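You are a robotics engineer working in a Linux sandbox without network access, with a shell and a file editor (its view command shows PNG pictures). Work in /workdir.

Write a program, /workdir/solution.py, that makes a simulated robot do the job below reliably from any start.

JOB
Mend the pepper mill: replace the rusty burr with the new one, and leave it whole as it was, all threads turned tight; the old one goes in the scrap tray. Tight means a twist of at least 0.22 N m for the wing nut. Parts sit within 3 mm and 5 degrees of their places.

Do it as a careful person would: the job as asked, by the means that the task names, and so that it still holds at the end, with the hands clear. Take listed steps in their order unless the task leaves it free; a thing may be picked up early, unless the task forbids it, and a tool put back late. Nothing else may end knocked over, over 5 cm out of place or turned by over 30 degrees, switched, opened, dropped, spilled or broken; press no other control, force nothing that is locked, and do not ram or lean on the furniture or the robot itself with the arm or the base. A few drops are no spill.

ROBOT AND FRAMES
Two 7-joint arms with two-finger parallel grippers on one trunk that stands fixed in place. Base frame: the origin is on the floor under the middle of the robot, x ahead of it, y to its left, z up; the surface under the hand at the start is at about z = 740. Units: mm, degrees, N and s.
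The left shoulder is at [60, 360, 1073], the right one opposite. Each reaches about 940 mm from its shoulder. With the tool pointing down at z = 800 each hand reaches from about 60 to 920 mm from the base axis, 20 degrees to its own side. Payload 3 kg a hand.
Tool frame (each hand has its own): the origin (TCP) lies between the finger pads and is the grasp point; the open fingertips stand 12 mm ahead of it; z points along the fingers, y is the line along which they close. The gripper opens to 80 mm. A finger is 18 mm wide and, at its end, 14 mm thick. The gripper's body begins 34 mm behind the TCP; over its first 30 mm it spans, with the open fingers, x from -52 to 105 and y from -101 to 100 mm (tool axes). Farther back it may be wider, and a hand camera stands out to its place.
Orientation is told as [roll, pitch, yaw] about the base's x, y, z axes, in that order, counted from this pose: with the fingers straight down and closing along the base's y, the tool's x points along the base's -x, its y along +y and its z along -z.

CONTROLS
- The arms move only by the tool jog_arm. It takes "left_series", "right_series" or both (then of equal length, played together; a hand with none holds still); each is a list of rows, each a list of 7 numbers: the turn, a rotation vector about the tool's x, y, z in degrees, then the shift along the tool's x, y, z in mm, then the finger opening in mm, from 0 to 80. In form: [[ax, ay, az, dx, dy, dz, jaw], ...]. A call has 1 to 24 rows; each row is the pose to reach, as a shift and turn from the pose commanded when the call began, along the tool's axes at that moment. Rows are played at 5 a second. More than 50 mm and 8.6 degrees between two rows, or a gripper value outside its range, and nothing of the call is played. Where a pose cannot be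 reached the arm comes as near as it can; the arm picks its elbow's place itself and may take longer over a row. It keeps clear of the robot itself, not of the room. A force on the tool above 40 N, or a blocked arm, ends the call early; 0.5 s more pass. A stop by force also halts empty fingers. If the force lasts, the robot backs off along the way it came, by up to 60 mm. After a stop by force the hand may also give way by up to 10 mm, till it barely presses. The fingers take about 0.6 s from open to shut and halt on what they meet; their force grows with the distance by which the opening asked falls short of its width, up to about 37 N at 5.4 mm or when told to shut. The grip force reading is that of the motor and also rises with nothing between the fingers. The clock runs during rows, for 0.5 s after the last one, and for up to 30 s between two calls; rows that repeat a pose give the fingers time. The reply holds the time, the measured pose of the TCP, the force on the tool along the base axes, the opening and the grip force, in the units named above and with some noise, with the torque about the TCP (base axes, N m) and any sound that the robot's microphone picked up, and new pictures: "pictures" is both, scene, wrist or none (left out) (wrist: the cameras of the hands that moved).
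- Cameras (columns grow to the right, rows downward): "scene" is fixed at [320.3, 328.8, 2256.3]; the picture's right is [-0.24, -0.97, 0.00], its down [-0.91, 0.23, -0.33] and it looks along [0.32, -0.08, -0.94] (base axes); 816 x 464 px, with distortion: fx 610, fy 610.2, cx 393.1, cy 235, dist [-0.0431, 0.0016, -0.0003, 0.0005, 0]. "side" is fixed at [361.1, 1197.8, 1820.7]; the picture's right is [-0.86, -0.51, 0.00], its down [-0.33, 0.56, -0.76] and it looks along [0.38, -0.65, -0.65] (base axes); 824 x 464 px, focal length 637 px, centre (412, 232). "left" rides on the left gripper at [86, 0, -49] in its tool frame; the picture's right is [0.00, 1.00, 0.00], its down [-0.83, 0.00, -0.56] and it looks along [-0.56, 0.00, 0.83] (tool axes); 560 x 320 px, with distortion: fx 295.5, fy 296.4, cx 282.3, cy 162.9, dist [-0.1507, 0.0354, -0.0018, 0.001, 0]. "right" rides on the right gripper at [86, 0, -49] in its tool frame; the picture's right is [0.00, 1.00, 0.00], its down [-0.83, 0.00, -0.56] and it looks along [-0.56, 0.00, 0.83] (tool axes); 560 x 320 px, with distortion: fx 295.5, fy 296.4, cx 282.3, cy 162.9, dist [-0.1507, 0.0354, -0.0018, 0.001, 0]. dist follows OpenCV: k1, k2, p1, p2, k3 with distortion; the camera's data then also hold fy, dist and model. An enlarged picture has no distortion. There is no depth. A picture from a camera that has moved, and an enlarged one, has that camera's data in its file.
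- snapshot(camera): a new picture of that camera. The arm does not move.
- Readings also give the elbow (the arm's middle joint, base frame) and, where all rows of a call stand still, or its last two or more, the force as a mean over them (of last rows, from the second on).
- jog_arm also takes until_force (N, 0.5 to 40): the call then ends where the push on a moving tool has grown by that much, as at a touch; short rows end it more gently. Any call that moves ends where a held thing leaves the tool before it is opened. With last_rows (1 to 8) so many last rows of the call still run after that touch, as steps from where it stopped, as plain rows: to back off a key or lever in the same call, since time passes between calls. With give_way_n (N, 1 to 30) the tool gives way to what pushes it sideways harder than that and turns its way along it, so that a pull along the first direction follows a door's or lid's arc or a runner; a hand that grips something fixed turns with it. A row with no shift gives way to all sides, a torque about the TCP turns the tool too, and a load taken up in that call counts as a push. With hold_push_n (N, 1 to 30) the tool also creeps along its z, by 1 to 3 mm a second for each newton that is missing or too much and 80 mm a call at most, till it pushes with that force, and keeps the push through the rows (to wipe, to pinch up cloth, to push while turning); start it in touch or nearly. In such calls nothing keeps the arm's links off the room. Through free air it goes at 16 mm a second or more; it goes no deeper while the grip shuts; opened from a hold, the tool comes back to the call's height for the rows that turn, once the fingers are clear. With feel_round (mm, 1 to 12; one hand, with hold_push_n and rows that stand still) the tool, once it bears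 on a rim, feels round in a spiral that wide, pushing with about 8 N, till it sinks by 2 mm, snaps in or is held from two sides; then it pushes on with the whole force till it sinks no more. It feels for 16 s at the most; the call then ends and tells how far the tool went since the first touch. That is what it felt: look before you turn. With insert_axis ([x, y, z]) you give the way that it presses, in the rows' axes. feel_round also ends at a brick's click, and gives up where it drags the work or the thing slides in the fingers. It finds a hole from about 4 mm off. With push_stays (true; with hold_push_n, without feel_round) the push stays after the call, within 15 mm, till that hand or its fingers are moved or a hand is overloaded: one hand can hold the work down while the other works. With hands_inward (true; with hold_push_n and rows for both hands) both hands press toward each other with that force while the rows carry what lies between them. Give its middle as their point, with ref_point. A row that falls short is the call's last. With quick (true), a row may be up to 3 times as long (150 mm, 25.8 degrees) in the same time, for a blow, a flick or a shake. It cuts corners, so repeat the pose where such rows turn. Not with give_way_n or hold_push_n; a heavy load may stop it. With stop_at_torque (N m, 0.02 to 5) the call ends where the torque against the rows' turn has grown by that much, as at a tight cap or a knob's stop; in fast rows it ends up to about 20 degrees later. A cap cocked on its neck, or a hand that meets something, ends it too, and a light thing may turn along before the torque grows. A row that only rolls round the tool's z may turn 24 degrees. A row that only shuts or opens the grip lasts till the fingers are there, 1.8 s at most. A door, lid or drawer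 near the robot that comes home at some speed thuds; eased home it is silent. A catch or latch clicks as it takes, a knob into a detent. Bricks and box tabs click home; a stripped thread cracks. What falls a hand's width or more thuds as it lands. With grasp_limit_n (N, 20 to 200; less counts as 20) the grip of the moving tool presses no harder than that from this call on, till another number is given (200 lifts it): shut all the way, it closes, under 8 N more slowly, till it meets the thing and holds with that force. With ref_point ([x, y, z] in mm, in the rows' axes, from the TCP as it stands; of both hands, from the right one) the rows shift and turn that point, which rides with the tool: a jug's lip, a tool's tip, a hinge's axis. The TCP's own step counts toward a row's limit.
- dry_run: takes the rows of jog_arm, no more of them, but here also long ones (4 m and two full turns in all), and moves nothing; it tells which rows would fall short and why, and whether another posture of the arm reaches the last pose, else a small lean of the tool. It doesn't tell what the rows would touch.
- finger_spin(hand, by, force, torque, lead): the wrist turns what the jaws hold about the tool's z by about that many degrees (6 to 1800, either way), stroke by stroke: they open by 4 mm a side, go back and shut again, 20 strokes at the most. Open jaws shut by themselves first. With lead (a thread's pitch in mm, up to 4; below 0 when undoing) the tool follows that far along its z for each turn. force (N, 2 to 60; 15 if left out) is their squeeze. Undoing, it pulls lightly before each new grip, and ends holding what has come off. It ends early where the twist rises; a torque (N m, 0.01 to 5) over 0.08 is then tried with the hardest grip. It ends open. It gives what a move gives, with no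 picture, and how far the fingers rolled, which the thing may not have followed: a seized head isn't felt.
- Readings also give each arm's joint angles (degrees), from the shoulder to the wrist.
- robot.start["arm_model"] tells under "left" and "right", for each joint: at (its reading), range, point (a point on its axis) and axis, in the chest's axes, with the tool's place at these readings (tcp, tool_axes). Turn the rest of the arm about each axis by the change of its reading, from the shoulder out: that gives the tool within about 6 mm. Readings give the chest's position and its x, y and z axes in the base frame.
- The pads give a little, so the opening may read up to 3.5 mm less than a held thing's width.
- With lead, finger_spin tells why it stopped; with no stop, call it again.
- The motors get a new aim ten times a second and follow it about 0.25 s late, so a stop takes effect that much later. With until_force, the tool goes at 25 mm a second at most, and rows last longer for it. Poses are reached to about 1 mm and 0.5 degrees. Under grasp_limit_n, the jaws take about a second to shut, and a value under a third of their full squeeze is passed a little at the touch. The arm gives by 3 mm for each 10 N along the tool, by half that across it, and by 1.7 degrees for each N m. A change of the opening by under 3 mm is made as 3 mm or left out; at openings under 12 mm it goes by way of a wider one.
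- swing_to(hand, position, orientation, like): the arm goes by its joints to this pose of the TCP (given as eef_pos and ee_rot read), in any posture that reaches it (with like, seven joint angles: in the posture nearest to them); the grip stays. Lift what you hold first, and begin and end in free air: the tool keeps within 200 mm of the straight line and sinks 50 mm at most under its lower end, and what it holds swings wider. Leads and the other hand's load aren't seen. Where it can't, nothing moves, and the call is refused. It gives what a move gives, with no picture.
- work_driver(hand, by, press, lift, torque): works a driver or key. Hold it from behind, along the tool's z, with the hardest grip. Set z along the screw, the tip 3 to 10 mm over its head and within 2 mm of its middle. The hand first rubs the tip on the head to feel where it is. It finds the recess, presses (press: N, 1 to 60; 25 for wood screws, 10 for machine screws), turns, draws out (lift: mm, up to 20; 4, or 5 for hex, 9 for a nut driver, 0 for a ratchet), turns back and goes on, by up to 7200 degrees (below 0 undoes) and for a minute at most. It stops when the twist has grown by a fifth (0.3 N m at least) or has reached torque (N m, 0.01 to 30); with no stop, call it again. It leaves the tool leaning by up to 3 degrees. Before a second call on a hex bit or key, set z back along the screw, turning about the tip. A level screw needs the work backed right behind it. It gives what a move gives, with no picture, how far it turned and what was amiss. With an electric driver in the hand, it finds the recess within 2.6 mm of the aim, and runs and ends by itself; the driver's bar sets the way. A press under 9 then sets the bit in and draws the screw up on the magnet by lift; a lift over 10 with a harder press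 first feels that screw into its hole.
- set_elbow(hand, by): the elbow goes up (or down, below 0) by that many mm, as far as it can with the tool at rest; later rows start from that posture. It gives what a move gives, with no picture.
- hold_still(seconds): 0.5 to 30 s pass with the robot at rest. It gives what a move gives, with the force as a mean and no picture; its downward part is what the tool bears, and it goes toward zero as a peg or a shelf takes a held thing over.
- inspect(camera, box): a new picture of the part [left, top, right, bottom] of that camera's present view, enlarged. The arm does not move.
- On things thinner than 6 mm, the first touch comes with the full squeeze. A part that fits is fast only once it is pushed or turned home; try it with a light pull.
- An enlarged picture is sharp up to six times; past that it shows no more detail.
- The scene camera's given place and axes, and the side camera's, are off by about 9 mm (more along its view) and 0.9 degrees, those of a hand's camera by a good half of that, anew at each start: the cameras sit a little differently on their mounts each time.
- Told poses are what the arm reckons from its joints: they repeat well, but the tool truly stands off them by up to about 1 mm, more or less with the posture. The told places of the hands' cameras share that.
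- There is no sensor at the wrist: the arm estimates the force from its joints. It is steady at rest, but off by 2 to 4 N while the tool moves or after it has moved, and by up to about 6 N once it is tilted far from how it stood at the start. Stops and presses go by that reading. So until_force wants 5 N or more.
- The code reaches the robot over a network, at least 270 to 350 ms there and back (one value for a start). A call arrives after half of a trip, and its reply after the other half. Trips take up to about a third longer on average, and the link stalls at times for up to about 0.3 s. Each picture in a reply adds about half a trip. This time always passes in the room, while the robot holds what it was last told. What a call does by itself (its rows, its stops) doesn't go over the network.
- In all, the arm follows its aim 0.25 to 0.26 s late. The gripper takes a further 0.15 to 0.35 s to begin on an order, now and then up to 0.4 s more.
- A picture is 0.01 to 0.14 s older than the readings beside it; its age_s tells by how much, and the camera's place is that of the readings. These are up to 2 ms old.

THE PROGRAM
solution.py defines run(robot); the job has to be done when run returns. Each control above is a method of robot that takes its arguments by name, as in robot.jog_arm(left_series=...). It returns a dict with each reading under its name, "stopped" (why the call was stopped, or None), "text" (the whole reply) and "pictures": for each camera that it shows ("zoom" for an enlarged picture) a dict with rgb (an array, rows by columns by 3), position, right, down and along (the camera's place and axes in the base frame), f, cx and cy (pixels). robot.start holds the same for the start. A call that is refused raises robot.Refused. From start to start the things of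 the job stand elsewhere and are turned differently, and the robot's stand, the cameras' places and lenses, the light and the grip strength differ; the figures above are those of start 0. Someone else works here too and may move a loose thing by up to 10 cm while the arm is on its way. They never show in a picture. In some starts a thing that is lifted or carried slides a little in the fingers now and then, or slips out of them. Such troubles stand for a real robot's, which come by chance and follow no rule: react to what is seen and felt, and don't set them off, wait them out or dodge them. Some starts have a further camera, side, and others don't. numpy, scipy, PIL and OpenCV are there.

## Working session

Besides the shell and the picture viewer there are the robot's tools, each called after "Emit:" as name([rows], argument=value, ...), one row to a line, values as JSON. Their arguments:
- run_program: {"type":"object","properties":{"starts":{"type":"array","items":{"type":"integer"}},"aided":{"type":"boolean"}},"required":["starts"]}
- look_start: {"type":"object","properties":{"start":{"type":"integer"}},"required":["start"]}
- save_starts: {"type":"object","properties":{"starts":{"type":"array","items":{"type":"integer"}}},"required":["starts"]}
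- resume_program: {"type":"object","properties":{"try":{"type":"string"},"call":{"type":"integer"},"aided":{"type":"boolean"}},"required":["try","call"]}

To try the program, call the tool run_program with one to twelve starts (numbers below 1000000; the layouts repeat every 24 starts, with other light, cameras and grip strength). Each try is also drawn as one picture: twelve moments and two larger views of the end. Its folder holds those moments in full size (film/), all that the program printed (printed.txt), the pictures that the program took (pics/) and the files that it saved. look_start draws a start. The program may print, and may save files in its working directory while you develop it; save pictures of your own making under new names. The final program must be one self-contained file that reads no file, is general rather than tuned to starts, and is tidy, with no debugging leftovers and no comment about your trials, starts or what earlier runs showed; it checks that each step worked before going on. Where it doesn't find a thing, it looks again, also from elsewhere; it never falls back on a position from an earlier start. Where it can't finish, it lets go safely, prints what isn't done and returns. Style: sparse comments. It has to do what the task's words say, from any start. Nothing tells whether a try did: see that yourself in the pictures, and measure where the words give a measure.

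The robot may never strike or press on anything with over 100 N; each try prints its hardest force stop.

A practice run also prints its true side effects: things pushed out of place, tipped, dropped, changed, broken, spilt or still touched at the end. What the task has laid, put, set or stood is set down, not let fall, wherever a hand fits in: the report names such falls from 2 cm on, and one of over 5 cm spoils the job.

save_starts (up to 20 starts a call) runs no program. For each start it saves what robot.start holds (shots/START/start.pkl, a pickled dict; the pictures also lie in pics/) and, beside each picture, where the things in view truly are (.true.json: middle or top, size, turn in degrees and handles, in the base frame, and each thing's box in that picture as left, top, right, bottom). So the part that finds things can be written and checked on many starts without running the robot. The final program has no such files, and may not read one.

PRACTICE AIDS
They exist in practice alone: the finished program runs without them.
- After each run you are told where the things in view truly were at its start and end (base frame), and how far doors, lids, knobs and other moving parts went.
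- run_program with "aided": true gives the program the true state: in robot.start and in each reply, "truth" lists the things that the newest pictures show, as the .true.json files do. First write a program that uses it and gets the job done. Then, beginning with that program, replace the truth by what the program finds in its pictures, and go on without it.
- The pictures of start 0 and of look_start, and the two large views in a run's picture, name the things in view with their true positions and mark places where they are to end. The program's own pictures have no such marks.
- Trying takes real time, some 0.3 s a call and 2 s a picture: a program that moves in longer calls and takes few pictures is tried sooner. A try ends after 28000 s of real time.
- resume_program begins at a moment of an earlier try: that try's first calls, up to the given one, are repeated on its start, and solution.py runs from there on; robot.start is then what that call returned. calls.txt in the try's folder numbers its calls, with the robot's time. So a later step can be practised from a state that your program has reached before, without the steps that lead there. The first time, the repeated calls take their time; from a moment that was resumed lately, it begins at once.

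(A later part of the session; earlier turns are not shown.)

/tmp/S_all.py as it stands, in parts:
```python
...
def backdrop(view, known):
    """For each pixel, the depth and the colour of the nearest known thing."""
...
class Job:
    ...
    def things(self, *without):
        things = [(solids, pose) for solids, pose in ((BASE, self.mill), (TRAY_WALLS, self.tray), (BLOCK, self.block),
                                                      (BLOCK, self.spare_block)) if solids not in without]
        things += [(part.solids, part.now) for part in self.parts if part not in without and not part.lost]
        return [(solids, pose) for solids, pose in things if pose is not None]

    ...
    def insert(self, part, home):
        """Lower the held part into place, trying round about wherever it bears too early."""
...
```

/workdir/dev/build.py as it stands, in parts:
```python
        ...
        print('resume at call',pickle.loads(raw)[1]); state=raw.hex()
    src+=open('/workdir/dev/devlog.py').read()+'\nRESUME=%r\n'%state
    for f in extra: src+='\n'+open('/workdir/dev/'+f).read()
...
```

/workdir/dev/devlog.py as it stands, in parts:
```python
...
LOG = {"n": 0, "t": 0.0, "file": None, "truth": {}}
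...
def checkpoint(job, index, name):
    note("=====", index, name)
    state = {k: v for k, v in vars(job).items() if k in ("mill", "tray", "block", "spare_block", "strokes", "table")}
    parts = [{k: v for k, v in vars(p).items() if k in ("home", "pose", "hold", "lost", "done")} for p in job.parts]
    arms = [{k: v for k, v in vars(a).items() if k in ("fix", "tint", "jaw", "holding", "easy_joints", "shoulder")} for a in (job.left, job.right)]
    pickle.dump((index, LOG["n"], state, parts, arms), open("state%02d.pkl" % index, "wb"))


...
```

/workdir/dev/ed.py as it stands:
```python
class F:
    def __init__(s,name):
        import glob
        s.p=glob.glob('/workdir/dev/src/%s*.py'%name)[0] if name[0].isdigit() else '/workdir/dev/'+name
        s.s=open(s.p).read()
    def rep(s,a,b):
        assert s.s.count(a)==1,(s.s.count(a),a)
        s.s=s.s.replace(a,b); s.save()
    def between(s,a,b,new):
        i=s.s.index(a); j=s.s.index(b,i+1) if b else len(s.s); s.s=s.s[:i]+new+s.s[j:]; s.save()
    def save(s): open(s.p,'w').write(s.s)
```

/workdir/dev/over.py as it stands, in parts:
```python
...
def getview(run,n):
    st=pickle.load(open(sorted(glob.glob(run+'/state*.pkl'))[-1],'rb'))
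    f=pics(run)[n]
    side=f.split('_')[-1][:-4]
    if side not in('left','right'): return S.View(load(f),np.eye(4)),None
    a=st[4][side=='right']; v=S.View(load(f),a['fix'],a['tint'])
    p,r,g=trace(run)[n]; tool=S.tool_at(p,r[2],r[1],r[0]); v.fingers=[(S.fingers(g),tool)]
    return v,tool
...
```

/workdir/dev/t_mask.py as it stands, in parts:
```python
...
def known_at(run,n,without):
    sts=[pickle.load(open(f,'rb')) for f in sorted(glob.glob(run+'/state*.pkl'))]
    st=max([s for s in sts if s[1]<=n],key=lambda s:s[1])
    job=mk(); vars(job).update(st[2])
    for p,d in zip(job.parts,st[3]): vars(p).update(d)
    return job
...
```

```bash
cd /workdir && awk '$1>=205 && $1<=240' runs/054_start7/log.txt | cut -c1-200; ls runs/054_start7/pics | tail -60 | tr '\n' ' '; sed -n 120,360p dev/src/20_vision.py
```

```text
 205  525.9       truth rusty burr (819.0, -196.0, 757.0) 91.00 97 (727.0, 787.0)
 205  525.9 sighted rusty burr T[885.4 -195.9 762.9 | -3.5 -84.9 -176.3] 0.95 T[886.4 -195.4 761.1 | -4.5 -86.8 -175.2]
 205  525.9 ===== 8 put in the new burr
 205  525.9 grip new burr [661.4 -57.4 745.0 | 0.0 0.0 -26.3] 30.00
 209  540.9 sighted block [661.3 -57.2 740.0 | 0.0 0.0 23.3] 0.87
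 215  551.9 clasp new burr 11.70 T[661.3 -57.8 848.6 | -0.1 -24.8 -26.5] T[661.3 -57.2 849.0 | 0.0 -25.0 -26.7]
 216  553.6 mount new burr [799.7 119.2 794.2 | 0.0 0.0 -10.1] 12.86
 216  553.6 way new burr [662. -57. 915.] [ 754.   60. 1035.] [ 763.   72. 1035.] [ 772.   84. 1035.] [ 781.   96. 1035.] [ 791.  107. 1035.] [800. 119. 945.]
 217  559.0 STOP stopped in row 21 (left hand): the held thing left the tool; the commanded pose is now the measured one
 217  559.0 SOUND heard: thud
 218  560.7 SLIPPED new burr [801.3 117.7 854.9 | -0.3 -0.5 -10.5]
 221  567.0       truth burr (840.0, 57.0, 819.0) 177.00 105 (777.0, 862.0)
 225  576.0 examine new burr [851.4 23.1 818.0 | -56.1 63.6 53.0] 0.09 0.27 [799.7 119.2 839.9] 75.63 803.36
 233  597.2 examine new burr [850.3 26.5 820.8 | 76.3 -20.8 -151.8] 0.09 0.26 [837.9  76.  826.7] 77.17 805.68
 239  615.1 examine new burr [650.0 -30.6 740.4 | 11.4 -0.2 120.2] 0.06 0.20 [675.2 -22.4 760.4] 11.40 740.04
303_left.json 303_left.png 305_left.json 305_left.png 307_left.json 307_left.png 309_left.json 309_left.png 313_right.json 313_right.png 315_right.json 315_right.png 317_right.json 317_right.png 321_left.json 321_left.png 325_left.json 325_left.png 327_left.json 327_left.png 329_left.json 329_left.png 332_left.json 332_left.png 334_left.json 334_left.png 336_left.json 336_left.png 338_scene.json 338_scene.png 340_left.json 340_left.png 342_left.json 342_left.png 344_left.json 344_left.png 347_left.json 347_left.png 349_left.json 349_left.png 351_left.json 351_left.png 354_side.json 354_side.png 356_left.json 356_left.png 358_left.json 358_left.png 360_left.json 360_left.png 362_left.json 362_left.png 364_left.json 364_left.png 366_left.json 366_left.png 368_left.json 368_left.png 371_scene.json 371_scene.png     points, normals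, owners = np.concatenate(points), np.concatenate(normals), np.concatenate(owners)
    normals /= np.linalg.norm(normals, axis=1, keepdims=True)
    colours = np.array([solid.colour for solid in solids], object)[owners]

    local = apply(to_camera, points)
    flat = local[:, :2] / local[:, 2:]
    pixels = view.distort(flat)
    along = view.distort(flat + 1e-3 * np.stack([-normals[:, 1], normals[:, 0]], axis=1)) - pixels
    keep = view.shows(pixels, 4) & (np.abs(flat).max(axis=1) < 1.5)
    beside = local + np.pad(normals, ((0, 0), (0, 1))) * local[:, 2:] * 2.0 / view.focal[0]
    for group, place in [(solids, pose), *others, *view.fingers]:
        back = inverse(place) @ view.pose
        for index, solid in enumerate(group):
            test = keep & (owners != index) if group is solids and place is pose else keep.copy()
            met = solid.met_at(back[:3, 3], apply(back, beside[test]))
            blends = (colours[test] == solid.colour) | (solid.colour is None)
            keep[test] = met >= np.where(blends, np.inf, 0.995)
    normals = np.stack([along[:, 1], -along[:, 0]], axis=1) / np.linalg.norm(along, axis=1, keepdims=True)
    return points[keep], normals[keep], colours[keep]


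def edges(view, pixels, normals, colours, reach):
    """Along each normal, the offset (pixels) at which the colour ends, and whether it does."""
    steps = np.arange(-np.ceil(reach) - 3.5, np.ceil(reach) + 3.6, 0.5)
    line = pixels[:, None] + normals[:, None] * steps[None, :, None]
    across = np.stack([-normals[:, 1], normals[:, 0]], axis=1)[:, None]
    strip = sum(view.sample(line + k * across) for k in (-0.8, 0, 0.8)) / 3
    like = likeness(strip, view.table, loose=True)
    # Steel mirrors its surroundings, so only its contrast with the background tells where it ends.
    contrast = np.log((strip + 20) / (strip[:, -4:].mean(axis=1, keepdims=True) + 20))
    like["steel"] = expit((np.linalg.norm(contrast, axis=2) + 2 * np.ptp(contrast, axis=2) - 0.3) / 0.07)
    member = np.zeros(strip.shape[:2], np.float32)
    for colour in set(colours):
        member[colours == colour] = like[colour][colours == colour]
    smooth = cv2.GaussianBlur(128 * (strip / 128) ** 2, (7, 1), 1.3)
    slope = np.linalg.norm(np.gradient(smooth, axis=1), axis=2)
    mean = cv2.blur(member, (5, 1))
    fall = np.clip(np.roll(mean, 4, axis=1) - np.roll(mean, -4, axis=1), 0, 1)
    peak = (slope >= np.roll(slope, 1, axis=1)) & (slope >= np.roll(slope, -1, axis=1))
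    worth = peak * fall * np.sqrt(slope) * (np.abs(steps) <= reach) * np.exp(-0.5 * (steps / reach) ** 2)
    best, row = np.clip(worth.argmax(axis=1), 1, len(steps) - 2), np.arange(len(pixels))
    a, b, c = (slope[row, best + k] for k in (-1, 0, 1))
    offset = steps[best] + 0.25 * (a - c) / np.minimum(a - 2 * b + c, -1e-6)
    found = (worth[row, best] > 0) & (fall[row, best] > 0.3) & (b > 0.4)
    return np.where(found, offset, 0.0), found


def fit(solids, pose, views, slack, reach=6.0, pivot=None, others=(), camera_slack=(0,) * 6):
    """Fit a part's outline to the views. `slack` is the doubt in its pose (mm, degrees) in the
    pivot's frame, `reach` how far (mm) to search. Returns the pose and the share of the outline found."""
    pivot = pose if pivot is None else pivot
    doubt = np.array([*slack, *camera_slack], float)
    free = np.flatnonzero(doubt)
    cameras, within = [view.pose for view in views], inverse(pivot) @ pose
    state, share = np.zeros(12), 0.0

    def placed(x):
        return pivot @ nudge(x[:6]) @ within

    def offsets(x, marks):
        part, fix = placed(x), nudge(x[6:])
        return np.concatenate([((view.project(apply(part, points), camera @ fix) - goals) * normals).sum(axis=1)
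                               for view, camera, points, normals, goals in marks])

    for narrow in (1.0, 0.7, 0.4, 0.2, 0.1, 0.0):
        part, marks, total, widths = placed(state), [], 0, []
        for view, camera in zip(views, cameras):
            points, normals, colours = outline(view, solids, part, others)
            if len(points):
                pixels = view.project(apply(part, points))
                width = float(np.clip(narrow * reach * view.scale(apply(part, points.mean(axis=0))), 3.0, 60.0))
                offset, found = edges(view, pixels, normals, colours, width)
                goals = pixels + normals * offset[:, None]
                marks.append((view, camera, points[found], normals[found], goals[found]))
                widths.append(np.full(found.sum(), width))
                total += len(points)
        if sum(map(len, widths)) < 12:
            return pose, 0.0
        tolerance = 0.25 * np.concatenate(widths)
        for _ in range(3):
            miss = offsets(state, marks)
            weight = 0.25 / (1 + (miss / tolerance) ** 2) / np.maximum(tolerance / 3, 1) ** 2
            rates = np.stack([(offsets(state + 0.01 * np.eye(12)[k], marks) - miss) / 0.01 for k in free], axis=1)
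            stiffness = rates.T @ (rates * weight[:, None]) + np.diag(doubt[free] ** -2.0)
            state[free] -= np.linalg.solve(stiffness, rates.T @ (weight * miss) + state[free] / doubt[free] ** 2)
        for view, camera in zip(views, cameras):
            view.pose = camera @ nudge(state[6:])
        share = np.sum(np.abs(offsets(state, marks)) < 1.5) / total
    return placed(state), share


def calibrate(solids, pose, views, slack):
    """Fit a thing together with the mounting of the camera that took the views, from coarse to fine."""
    for reach in (35, 20, 10):
        pose, share = fit(solids, pose, views, slack, reach, camera_slack=(5, 5, 5, 0.6, 0.6, 0.6))
    return pose, share


def silhouette(view, solids, pose, corner, shape):
    mask = np.zeros(shape, np.uint8)
    for solid in solids:
        if apply(inverse(view.pose) @ pose, solid.points)[:, 2].min() > 5:
            pixels = np.clip(view.project(apply(pose, solid.points)) - corner, -2000, 2000)
            cv2.fillConvexPoly(mask, cv2.convexHull(np.round(pixels * 16).astype(np.int32)), 1, cv2.LINE_8, 4)
    return mask


def backdrop(view, known):
    """For each pixel, the depth and the colour of the nearest known thing."""
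    depth, colours = np.full(view.rgb.shape[:2], np.inf), np.full(view.rgb.shape[:2], "table", object)
    for solids, pose in [*known, *view.fingers]:
        back, eye = inverse(pose), view.pose[:3, 3]
        for solid in solids:
            rows, columns = np.nonzero(silhouette(view, [solid], pose, (0, 0), depth.shape))
            met = solid.met_at(apply(back, eye), apply(back, eye + view.rays(np.stack([columns, rows], axis=1))))
            nearer = met < depth[rows, columns]
            depth[rows[nearer], columns[nearer]], colours[rows[nearer], columns[nearer]] = met[nearer], solid.colour
    return depth, colours


def colour_mask(view, solids, known=(), clear_from=np.inf):
    """Where the picture has a part's colours, and where it could show them. Known things hide the part,
    unless they lie beyond the depth `clear_from` and its colour stands out against theirs."""
    rgb = cv2.GaussianBlur(view.rgb, (0, 0), 0.7)
    bare = likeness(rgb, view.table)["table"].astype(np.float32)
    shade = (cv2.blur(bare * rgb.mean(axis=2) / view.table.mean(), (81, 81)) + 0.02) / (cv2.blur(bare, (81, 81)) + 0.02)
    like = likeness(rgb / shade[..., None], view.table)
    depth, behind = backdrop(view, known)
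    mask, visible = np.zeros(depth.shape, bool), np.ones(depth.shape, bool)
    for colour in {solid.colour for solid in solids}:
        stands_out = np.any([behind == other for other in ("table", *CONTRASTS.get(colour, ()))], axis=0)
        shown = cv2.erode((stands_out & (depth >= clear_from)).astype(np.uint8), np.ones((5, 5), np.uint8)) > 0
        mask |= shown & (like[colour] > 0.5)
        visible &= shown
    return mask, visible | mask


def overlap(view, solids, pose, mask, visible):
    """How well a part's silhouette covers the mask about it (0 to 1)."""
    pixels = view.project(apply(pose, corners_of(solids)))
    pad = 4 + 0.15 * np.ptp(pixels, axis=0).max()
    low = np.clip(pixels.min(axis=0) - pad, 0, view.size).astype(int)
    high = np.clip(pixels.max(axis=0) + pad, 0, view.size).astype(int)
    if np.any(high <= low):
        return 0.0
    window = np.s_[low[1]:high[1], low[0]:high[0]]
    drawn = (silhouette(view, solids, pose, low, mask[window].shape) > 0) & visible[window]
    return (drawn & mask[window]).sum() / max((drawn | mask[window]).sum(), 1)


def blobs(mask):
    """The pixels (column, row) of each patch of a mask."""
    joined = cv2.morphologyEx(mask.astype(np.uint8), cv2.MORPH_CLOSE, np.ones((5, 5), np.uint8))
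    count, labels, stats, _ = cv2.connectedComponentsWithStats(joined)
    return [np.argwhere(labels == k)[:, ::-1] for k in range(1, count) if stats[k, 4] >= 12]


def in_front(spot):
    return 420 < spot[0] < 1050 and abs(spot[1]) < 740


def sightings(view, solids, known=()):
    """Poses upright on the table that explain the patches of a thing's colours, as (overlap, pose), the best first."""
    mask, visible = colour_mask(view, solids, known)
    corners = corners_of(solids)
    middle, length = middle_of(solids), length_of(solids)
    found = []
    for pixels in blobs(mask):
        aim = view.point((pixels.min(axis=0) + pixels.max(axis=0)) / 2, TABLE + middle[2])
        if in_front(aim) and 0.25 < np.ptp(pixels, axis=0).max() / view.scale(aim) / length < 2.2:
            poses = []
            for yaw in range(0, 180, 15):
                pose = frame(aim, yaw) @ frame(-middle)
                drawn = view.project(apply(pose, corners))
                pose[:3, 3] += aim - view.point((drawn.min(axis=0) + drawn.max(axis=0)) / 2, aim[2])
                poses.append((overlap(view, solids, pose, mask, visible), pose))
            found.append(max(poses, key=lambda entry: entry[0]))
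    return sorted(found, key=lambda entry: -entry[0])


def patches(view, solids, known):
    """Spots at which the picture may show a part, however it lies, as (promise, spot)."""
    depth, found, length = backdrop(view, known)[0], [], length_of(solids)
    for pixels in blobs(colour_mask(view, solids, known, 0)[0]):
        centre = pixels.mean(axis=0)
        ground = min(view.depth(view.point(centre, TABLE)), np.median(depth[pixels[:, 1], pixels[:, 0]]))
        spot = view.pose[:3, 3] + view.rays(centre) * (ground - 0.15 * length)
        pose = frame(spot, heading(view.pose[:3, 0]), roll=60) @ frame(-middle_of(solids))
        area = len(pixels) / max(silhouette(view, solids, pose, (0, 0), depth.shape).sum(), 1)
        if in_front(spot) and 0.15 < area < 3 and np.ptp(pixels, axis=0).max() < 2 * length * view.scale(spot):
            found.append((min(area, 1 / area), spot))
    return found


def locate(solids, views, known, spot, hints=()):
    """The pose of any attitude near a spot that best explains the views, with its overlap and its share of outline."""
    middle, length = middle_of(solids), length_of(solids)
    windows, square, target = [], 0.02 * np.eye(3), 0.02 * spot
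    for view in views:
        mask, visible = colour_mask(view, solids, known, view.depth(spot) - 0.4 * length)
        centre, radius = view.project(spot), (0.7 * length + 25) * view.scale(spot)
        near = [pixels for pixels in blobs(mask) if np.linalg.norm(pixels.mean(axis=0) - centre) < radius]
        if near:
            pixels = np.concatenate([blob for blob in near if len(blob) > 0.15 * max(map(len, near))])
            ray = view.rays((pixels.min(axis=0) + pixels.max(axis=0)) / 2)
            across = np.eye(3) - np.outer(ray, ray) / (ray @ ray)
            square, target = square + across, target + across @ view.pose[:3, 3]
        low, high = (np.clip(centre + side * 1.3 * radius, 0, view.size).astype(int) for side in (-1, 1))
        window = np.s_[low[1]:high[1], low[0]:high[0]]
        if mask[window].size:
            windows.append((view, low, mask[window], visible[window]))

    def rated(pose):
        pose = raised(pose, max(TABLE - lowest(solids, pose), 0))
        shared, covered = 0, 1
        for view, low, mask, visible in windows:
            drawn = (silhouette(view, solids, pose, low, mask.shape) > 0) & visible
            shared, covered = shared + np.count_nonzero(drawn & mask), covered + np.count_nonzero(drawn | mask)
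        return shared / covered, pose

    def stirred(entry, by):
        pivot = frame(apply(entry[1], middle))
        step = nudge(by * chance.normal(size=6) * np.repeat([0.07 * length, 12], 3))
        return max(entry, rated(pivot @ step @ inverse(pivot) @ entry[1]), key=lambda trial: trial[0])

    chance, centre = np.random.default_rng(0), np.linalg.solve(square, target)
    guesses = [rated(frame(centre, yaw, pitch, roll) @ frame(-middle))
               for yaw in range(0, 360, 20) for pitch in (-60, -30, 0, 30, 60) for roll in range(0, 360, 45)]
    for keep, by in ((40, 1.0), (14, 0.5), (5, 0.25)):
        guesses = sorted(guesses, key=lambda entry: -entry[0])[:keep]
        for _ in range(500 // keep):
            guesses = [stirred(entry, by * chance.random()) for entry in guesses]
    results = []
    for _, pose in guesses + sorted(map(rated, hints), key=lambda entry: -entry[0])[:3]:
        for reach in (6, 3):
            pose, share = fit(solids, pose, views, (4, 4, 4, 10, 10, 10), reach, frame(apply(pose, middle)), known)
        results.append((pose, rated(pose)[0], share))
    return max(results, key=lambda result: result[1] + 0.5 * result[2])
```

```bash
cd /workdir && cat dev/mont.py dev/viz.py | head -60; ls runs/054_start7/pics | grep png | awk -F_ '$1>=215 && $1<=262' | tr '\n' ' '; tail -n +1 runs/054_start7/picorder.txt | tr '\n' ' ' | cut -c1-600
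```

```text
import sys,glob,os
from PIL import Image,ImageDraw
# usage: mont.py out cols scale files...
out,cols,sc=sys.argv[1],int(sys.argv[2]),float(sys.argv[3])
fs=sys.argv[4:]
ims=[Image.open(f).convert('RGB') for f in fs]
w,h=int(560*sc),int(320*sc)
W=Image.new('RGB',(w*cols,h*((len(ims)+cols-1)//cols)))
for i,(f,im) in enumerate(zip(fs,ims)):
    k=min(w/im.width,h/im.height); im=im.resize((int(im.width*k),int(im.height*k)),Image.LANCZOS)
    d=ImageDraw.Draw(im); d.rectangle([0,0,110,12],fill='black'); d.text((2,0),os.path.basename(f)[:-4],fill='yellow')
    W.paste(im,((i%cols)*w,(i//cols)*h))
W.save(out)
import json,numpy as np,cv2
from PIL import Image
def load(path):
    path=path.replace('.png','')
    d=json.load(open(path+'.json')); d['rgb']=np.array(Image.open(path+'.png').convert('RGB')); return d
def draw(S,view,items,k=2,others=()):
    im=cv2.resize(view.rgb.astype(np.uint8),None,fx=k,fy=k,interpolation=cv2.INTER_CUBIC)
    for solids,pose in items:
        pts,n,c=S.outline(view,solids,pose,others)
        if not len(pts): continue
        px=view.project(S.apply(pose,pts)); off,f=S.edges(view,px,n,c,3.0)
        for p,o,ff in zip(px,off,f):
            q=((p+0.5)*k-0.5)*16
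            cv2.circle(im,(int(q[0]),int(q[1])),14,(0,255,255) if ff and abs(o)<1.5 else (255,0,255),-1,cv2.LINE_AA,4)
    return im
def sheet(ims,out,cols=2):
    h=max(i.shape[0] for i in ims); w=max(i.shape[1] for i in ims)
    W=np.zeros((h*((len(ims)+cols-1)//cols),w*cols,3),np.uint8)
    for j,i in enumerate(ims): W[(j//cols)*h:(j//cols)*h+i.shape[0],(j%cols)*w:(j%cols)*w+i.shape[1]]=i
    Image.fromarray(W).save(out)
def lib():
    import types,glob
    S=types.ModuleType('S')
    src=''.join(open(f).read() for f in sorted(glob.glob('/workdir/dev/src/*.py')))
    open('/tmp/S_all.py','w').write(src)
    exec(compile(src,'/tmp/S_all.py','exec'),S.__dict__); return S
216_left.png 228_right.png 240_right.png 249_right.png 253_left.png 3 5 7 9 11 13 15 17 20 22 24 26 29 31 34 47 49 51 53 55 57 92 100 102 134 142 144 154 162 165 175 186 197 205 209 221 223 225 227 229 231 233 235 237 239 241 243 245 247 249 251 253 255 257 259 261 264 266 268 272 275 277 279 282 284 286 288 290 292 294 297 299 301 303 305 307 309 311 313 315 317 319 
```

```bash
cd /workdir && ls runs/054_start7/pics | grep png | tr '\n' ' '; cat dev/over.py
```

```text
000_left.png 000_right.png 000_scene.png 000_side.png 004_scene.png 006_left.png 009_left.png 012_left.png 014_left.png 017_left.png 020_left.png 022_left.png 027_right.png 030_right.png 033_right.png 036_right.png 040_left.png 043_left.png 048_left.png 065_left.png 068_left.png 070_left.png 073_left.png 076_left.png 078_left.png 122_left.png 131_left.png 134_left.png 171_left.png 180_left.png 182_left.png 193_left.png 202_left.png 205_left.png 216_left.png 228_right.png 240_right.png 249_right.png 253_left.png 266_left.png 268_left.png 270_left.png 273_left.png 275_left.png 277_left.png 279_left.png 281_left.png 283_left.png 286_left.png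 288_left.png 290_left.png 292_left.png 294_left.png 296_left.png 299_left.png 301_left.png 303_left.png 305_left.png 307_left.png 309_left.png 313_right.png 315_right.png 317_right.png 321_left.png 325_left.png 327_left.png 329_left.png 332_left.png 334_left.png 336_left.png 338_scene.png 340_left.png 342_left.png 344_left.png 347_left.png 349_left.png 351_left.png 354_side.png 356_left.png 358_left.png 360_left.png 362_left.png 364_left.png 366_left.png 368_left.png 371_scene.png """over.py RUN [pattern|numbers...] -> /tmp/m1.png with model outlines"""
import sys,glob,pickle,re; sys.path.insert(0,'/workdir/dev')
from viz import *; S=lib()
def notes(run):
    out=[]
    with open(run+'/notes.pkl','rb') as f:
        while True:
            try: out.append(pickle.load(f))
            except Exception: return out
def trace(run):
    T={}
    for l in open(run+'/trace.txt'):
        m=re.match(r'(\d+) \S+ \S+ (\w) (\[.*?\]) (\[.*?\]) .* gap (\S+)',l)
        if m: T[int(m[1])]=(eval(m[3]),eval(m[4]),float(m[5]))
    return T
SOL={'crank':S.CRANK,'nut':S.NUT,'bridge':S.BRIDGE,'hopper':S.HOPPER,'rusty':S.burr_solids('rust'),'new burr':S.burr_solids('steel'),'block':S.STOCK,'tray':S.TRAY}
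def pics(run):
    ns=[int(x) for x in open(run+'/picorder.txt').read().split()]
    fs=sorted(glob.glob(run+'/pics/*.png'),key=lambda f:int(f.split('/')[-1].split('_')[0]))
    return dict(zip(ns,fs[-len(ns):]))
def getview(run,n):
    st=pickle.load(open(sorted(glob.glob(run+'/state*.pkl'))[-1],'rb'))
    f=pics(run)[n]
    side=f.split('_')[-1][:-4]
    if side not in('left','right'): return S.View(load(f),np.eye(4)),None
    a=st[4][side=='right']; v=S.View(load(f),a['fix'],a['tint'])
    p,r,g=trace(run)[n]; tool=S.tool_at(p,r[2],r[1],r[0]); v.fingers=[(S.fingers(g),tool)]
    return v,tool
if __name__=='__main__':
    run=glob.glob('/workdir/runs/'+sys.argv[1]+'*')[0]; ims=[]; N=notes(run)
    want=[int(a) for a in sys.argv[2:] if a.isdigit()] or sorted({n for n,t,v in N if re.search(sys.argv[2],t) and n in pics(run)})
    for n in want:
        v,tool=getview(run,n); items=[]
        for k,t,vals in N:
            sol=[SOL[x] for x in SOL if x in t]
            if k==n and sol and 'truth' not in t and not t.startswith(('home','place')) and vals and getattr(vals[0],'shape',0)==(4,4):
                items.append((sol[0],tool@vals[0] if t.startswith('hold') else vals[0]))
        im=draw(S,v,items,1 if len(want)>4 else 1.5); cv2.putText(im,str(n),(3,14),0,0.5,(255,255,0),1); ims.append(im)
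    sheet(ims,'/tmp/m1.png',3 if len(want)>4 else 2)
```

```bash
cd /workdir && python dev/mont.py /tmp/m1.png 3 0.9 runs/054_start7/pics/{266,268,270,273,275,277,279,281,283}_left.png
```

```text
(no output)
```

View /tmp/m1.png

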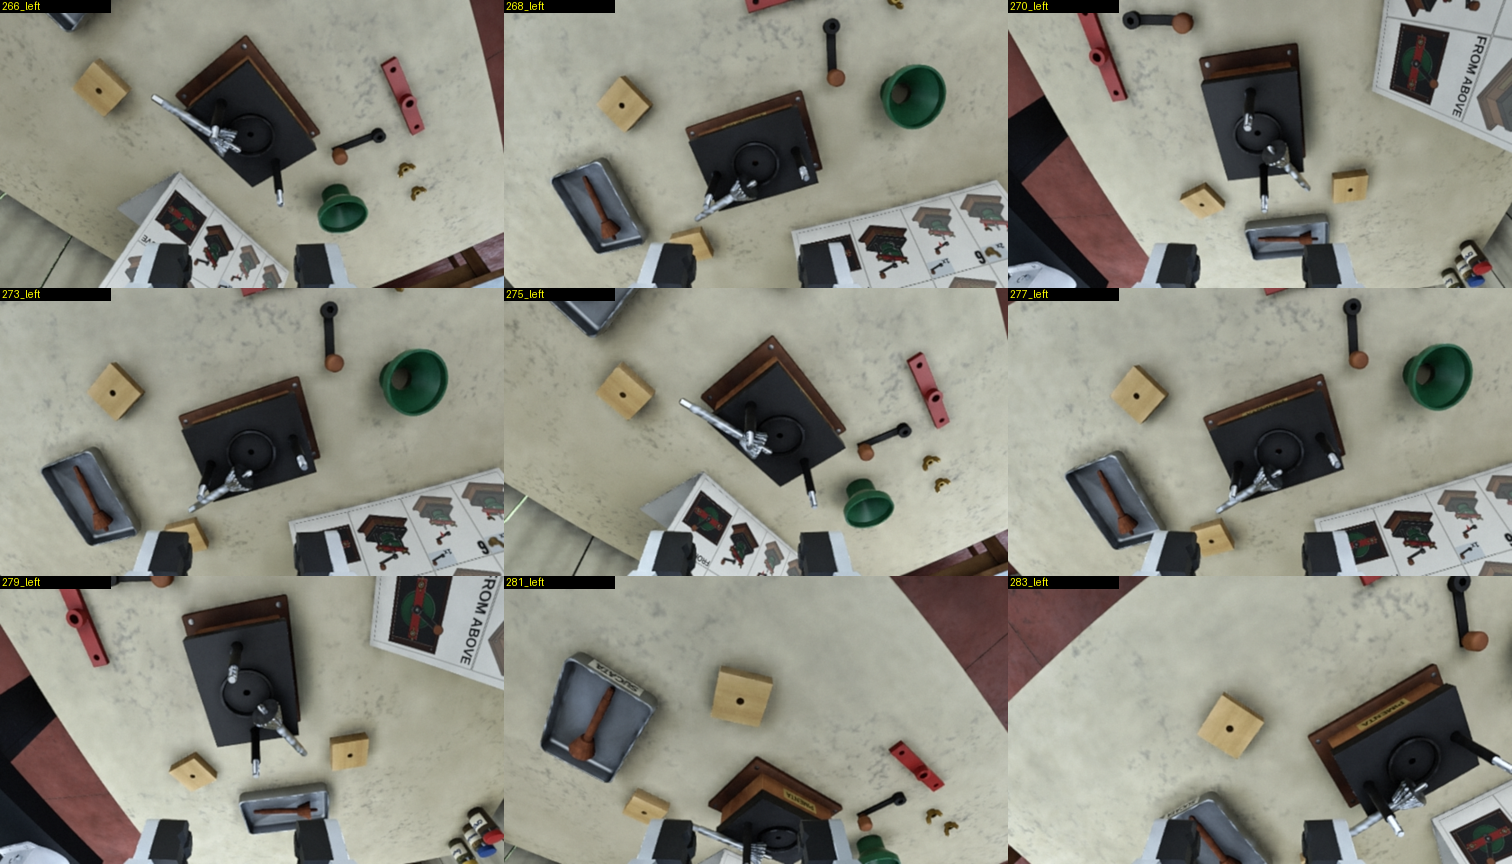

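```bash
cd /workdir && cat dev/t_mask.py; cat dev/t_loc.py | head -50
```

```text
import sys; sys.path.insert(0,'/workdir/dev')
from over import *
from t_room import mk
def known_at(run,n,without):
    sts=[pickle.load(open(f,'rb')) for f in sorted(glob.glob(run+'/state*.pkl'))]
    st=max([s for s in sts if s[1]<=n],key=lambda s:s[1])
    job=mk(); vars(job).update(st[2])
    for p,d in zip(job.parts,st[3]): vars(p).update(d)
    return job
if __name__=='__main__':
    run=glob.glob('/workdir/runs/'+sys.argv[1]+'*')[0]; k=int(sys.argv[2]); ims=[]
    for n in map(int,sys.argv[3:]):
        n=max(m for m in pics(run) if m<=n)
        job=known_at(run,n,k); part=job.parts[k]; v,_=getview(run,n)
        mask,vis=S.colour_mask(v,part.solids,job.things(part),0)
        im=v.rgb.astype(np.uint8).copy(); o=im.copy(); o[~vis]//=3; o[mask]=(255,0,255)
        cv2.putText(im,str(n),(3,14),0,0.5,(255,255,0),1); ims+=[im,o]
    sheet(ims,'/tmp/m1.png',4 if len(ims)>4 else 2)
import sys; sys.path.insert(0,'/workdir/dev')
from t_mask import *
def again(run,k,n,spot):
    run=glob.glob('/workdir/runs/'+run+'*')[0]; P=sorted(pics(run)); ns=[m for m in P if m<=n][-3:]
    job=known_at(run,n,k); part=job.parts[k]
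    views=[getview(run,m)[0] for m in ns]; spot=np.array(spot,float)
    hints=[S.raised(part.home,by)@S.frame(yaw=y) for by in (0,7,14) for y in range(0,part.period,10)]
    pose,cover,share=S.locate(part.solids,views,job.things(part),spot,hints*(S.apart(spot,part.home[:3,3])<60))
    print(run[-12:],n,pose[:3,3].round(1),round(S.tilt_of(pose)),round(cover,2),round(share,2))
if __name__=='__main__':
    for d in sorted(glob.glob('/workdir/runs/03[02345]*')):
        for n,t,v in notes(d):
            if t=='examine new burr':
                print('   was',v[0][:3,3].round(1),round(v[4]),round(v[1],2),round(v[2],2),end=' -> ')
                try: again(d.split('/')[-1],6,n,v[3])
                except Exception as e: print('err',e)
```

```bash
cd /workdir && python dev/t_mask.py 054_start7 6 221 223 225 227 229 231
```

```text
(no output)
```

View /tmp/m1.png

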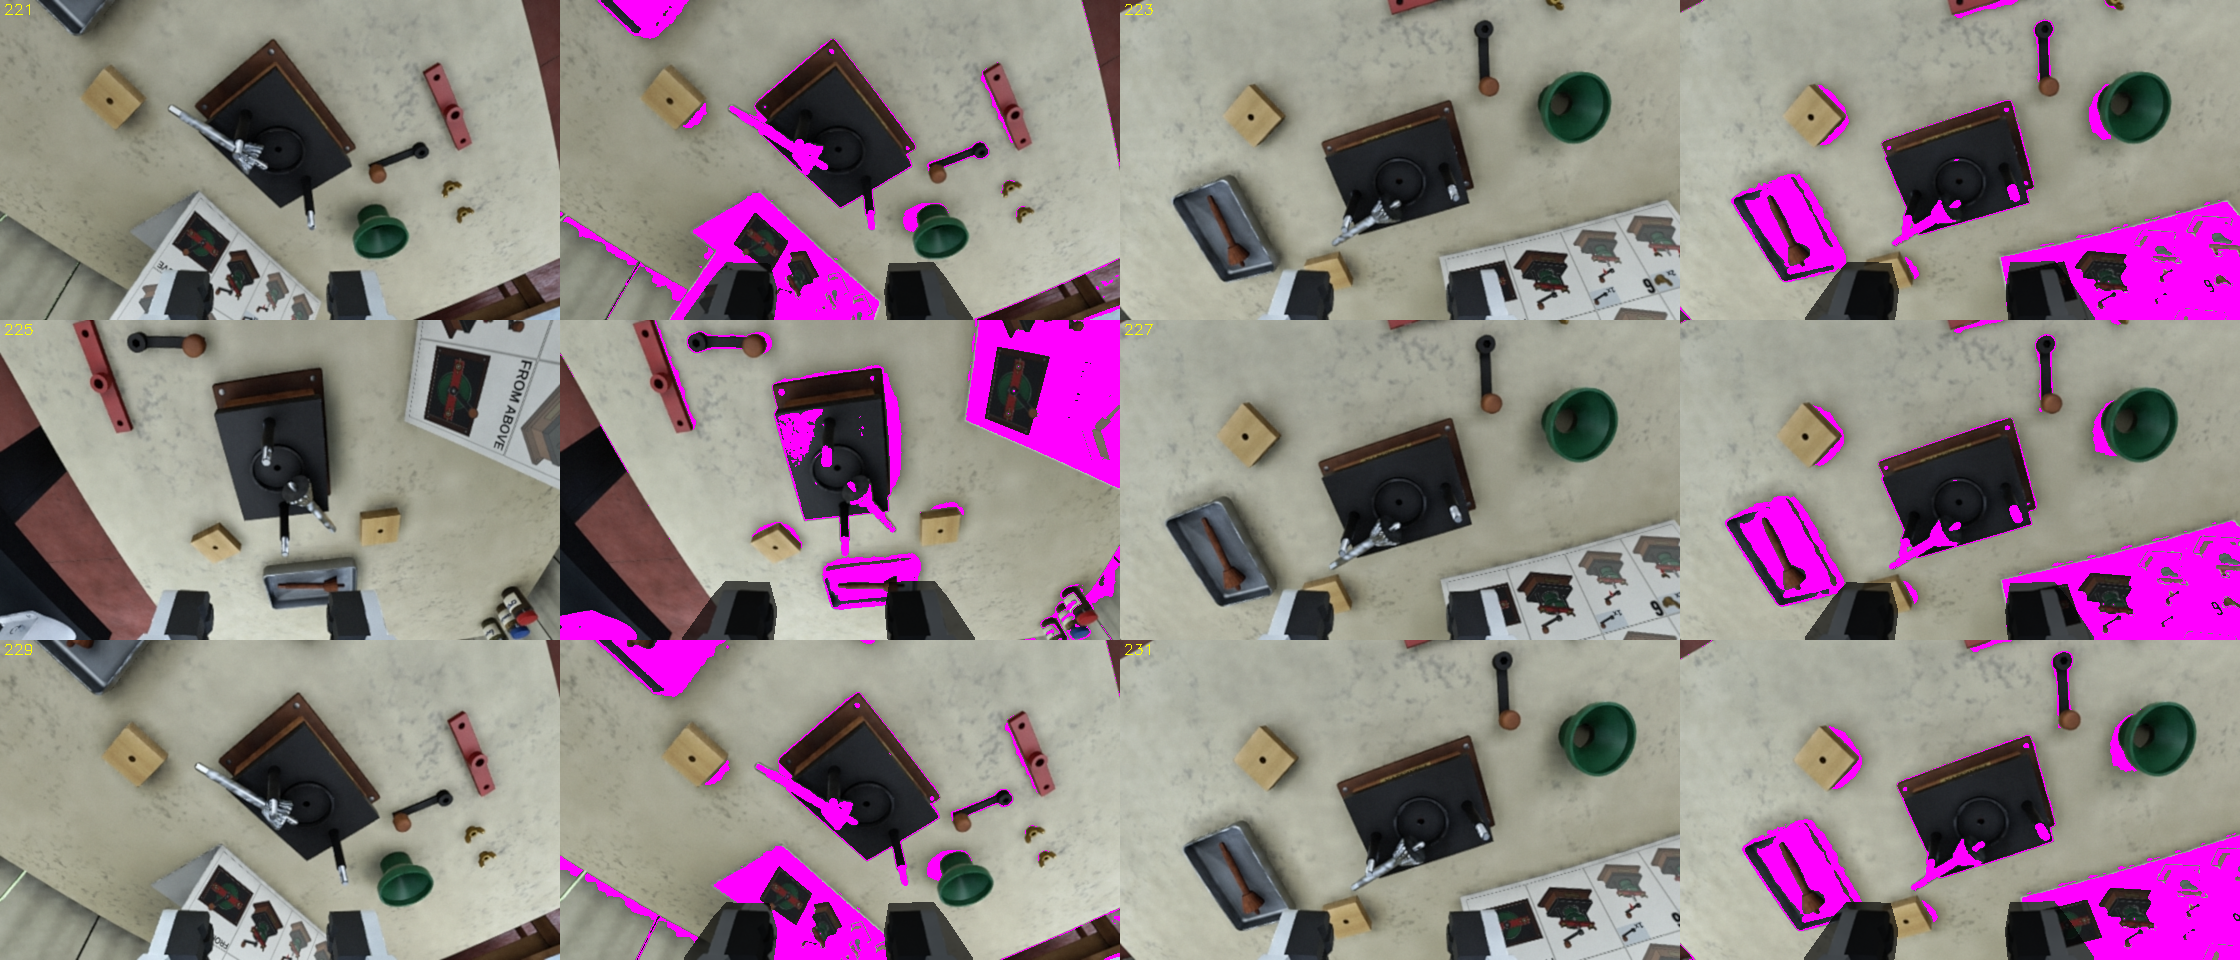

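```bash
cd /workdir && cat > /tmp/d1.py <<'E'
import sys; sys.path.insert(0,'/workdir/dev')
from t_mask import *
run='/workdir/runs/054_start7'
job=known_at(run,223,6); part=job.parts[6]; v,_=getview(run,223)
kn=job.things(part); print([(len(s),p[:3,3].round()) for s,p in kn])
depth,behind=S.backdrop(v,kn)
import collections; print(collections.Counter(behind.ravel().tolist()))
print(S.CONTRASTS, {s.colour for s in part.solids})
E
python /tmp/d1.py; grep -n "CONTRASTS" -A3 dev/src/*.py | head -30
```

```text
[]
Counter({'table': 171841, None: 7359})
{'brass': ('black', 'red', 'green', 'grey', 'rust', 'steel'), 'red': ('black', 'green', 'grey', 'wood', 'steel'), 'green': ('black', 'red', 'grey', 'wood', 'rust', 'steel', 'labelled'), 'rust': ('black', 'green', 'grey'), 'black': ('red', 'wood'), 'steel': ('black', 'wood')} {'steel'}
dev/src/20_vision.py:4:CONTRASTS = {
dev/src/20_vision.py-5-    "brass": ("black", "red", "green", "grey", "rust", "steel"),
dev/src/20_vision.py-6-    "red": ("black", "green", "grey", "wood", "steel"),
dev/src/20_vision.py-7-    "green": ("black", "red", "grey", "wood", "rust", "steel", "labelled"),
--
dev/src/20_vision.py:250:        stands_out = np.any([behind == other for other in ("table", *CONTRASTS.get(colour, ()))], axis=0)
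dev/src/20_vision.py-251-        shown = cv2.erode((stands_out & (depth >= clear_from)).astype(np.uint8), np.ones((5, 5), np.uint8)) > 0
dev/src/20_vision.py-252-        mask |= shown & (like[colour] > 0.5)
dev/src/20_vision.py-253-        visible &= shown
```

```bash
cd /workdir && python - <<'E'
import sys; sys.path.insert(0,'dev')
from ed import F
f=F('t_mask.py')
f.rep("    st=max([s for s in sts if s[1]<=n],key=lambda s:s[1])\n","    st=max([s for s in sts if s[1]<=n],key=lambda s:s[1])\n    if st[2]['mill'] is None: st=min([s for s in sts if s[1]>n],key=lambda s:s[1])\n")
d=F('devlog.py')
d.rep('open("state%02d.pkl" % index, "wb")','open("state%02d%s.pkl" % (index, "_%d" % LOG["n"] if os.path.exists("state%02d.pkl" % index) else ""), "wb")')
E
python dev/t_mask.py 054_start7 6 221 223 225 227 229 231
```

```text
(no output)
```

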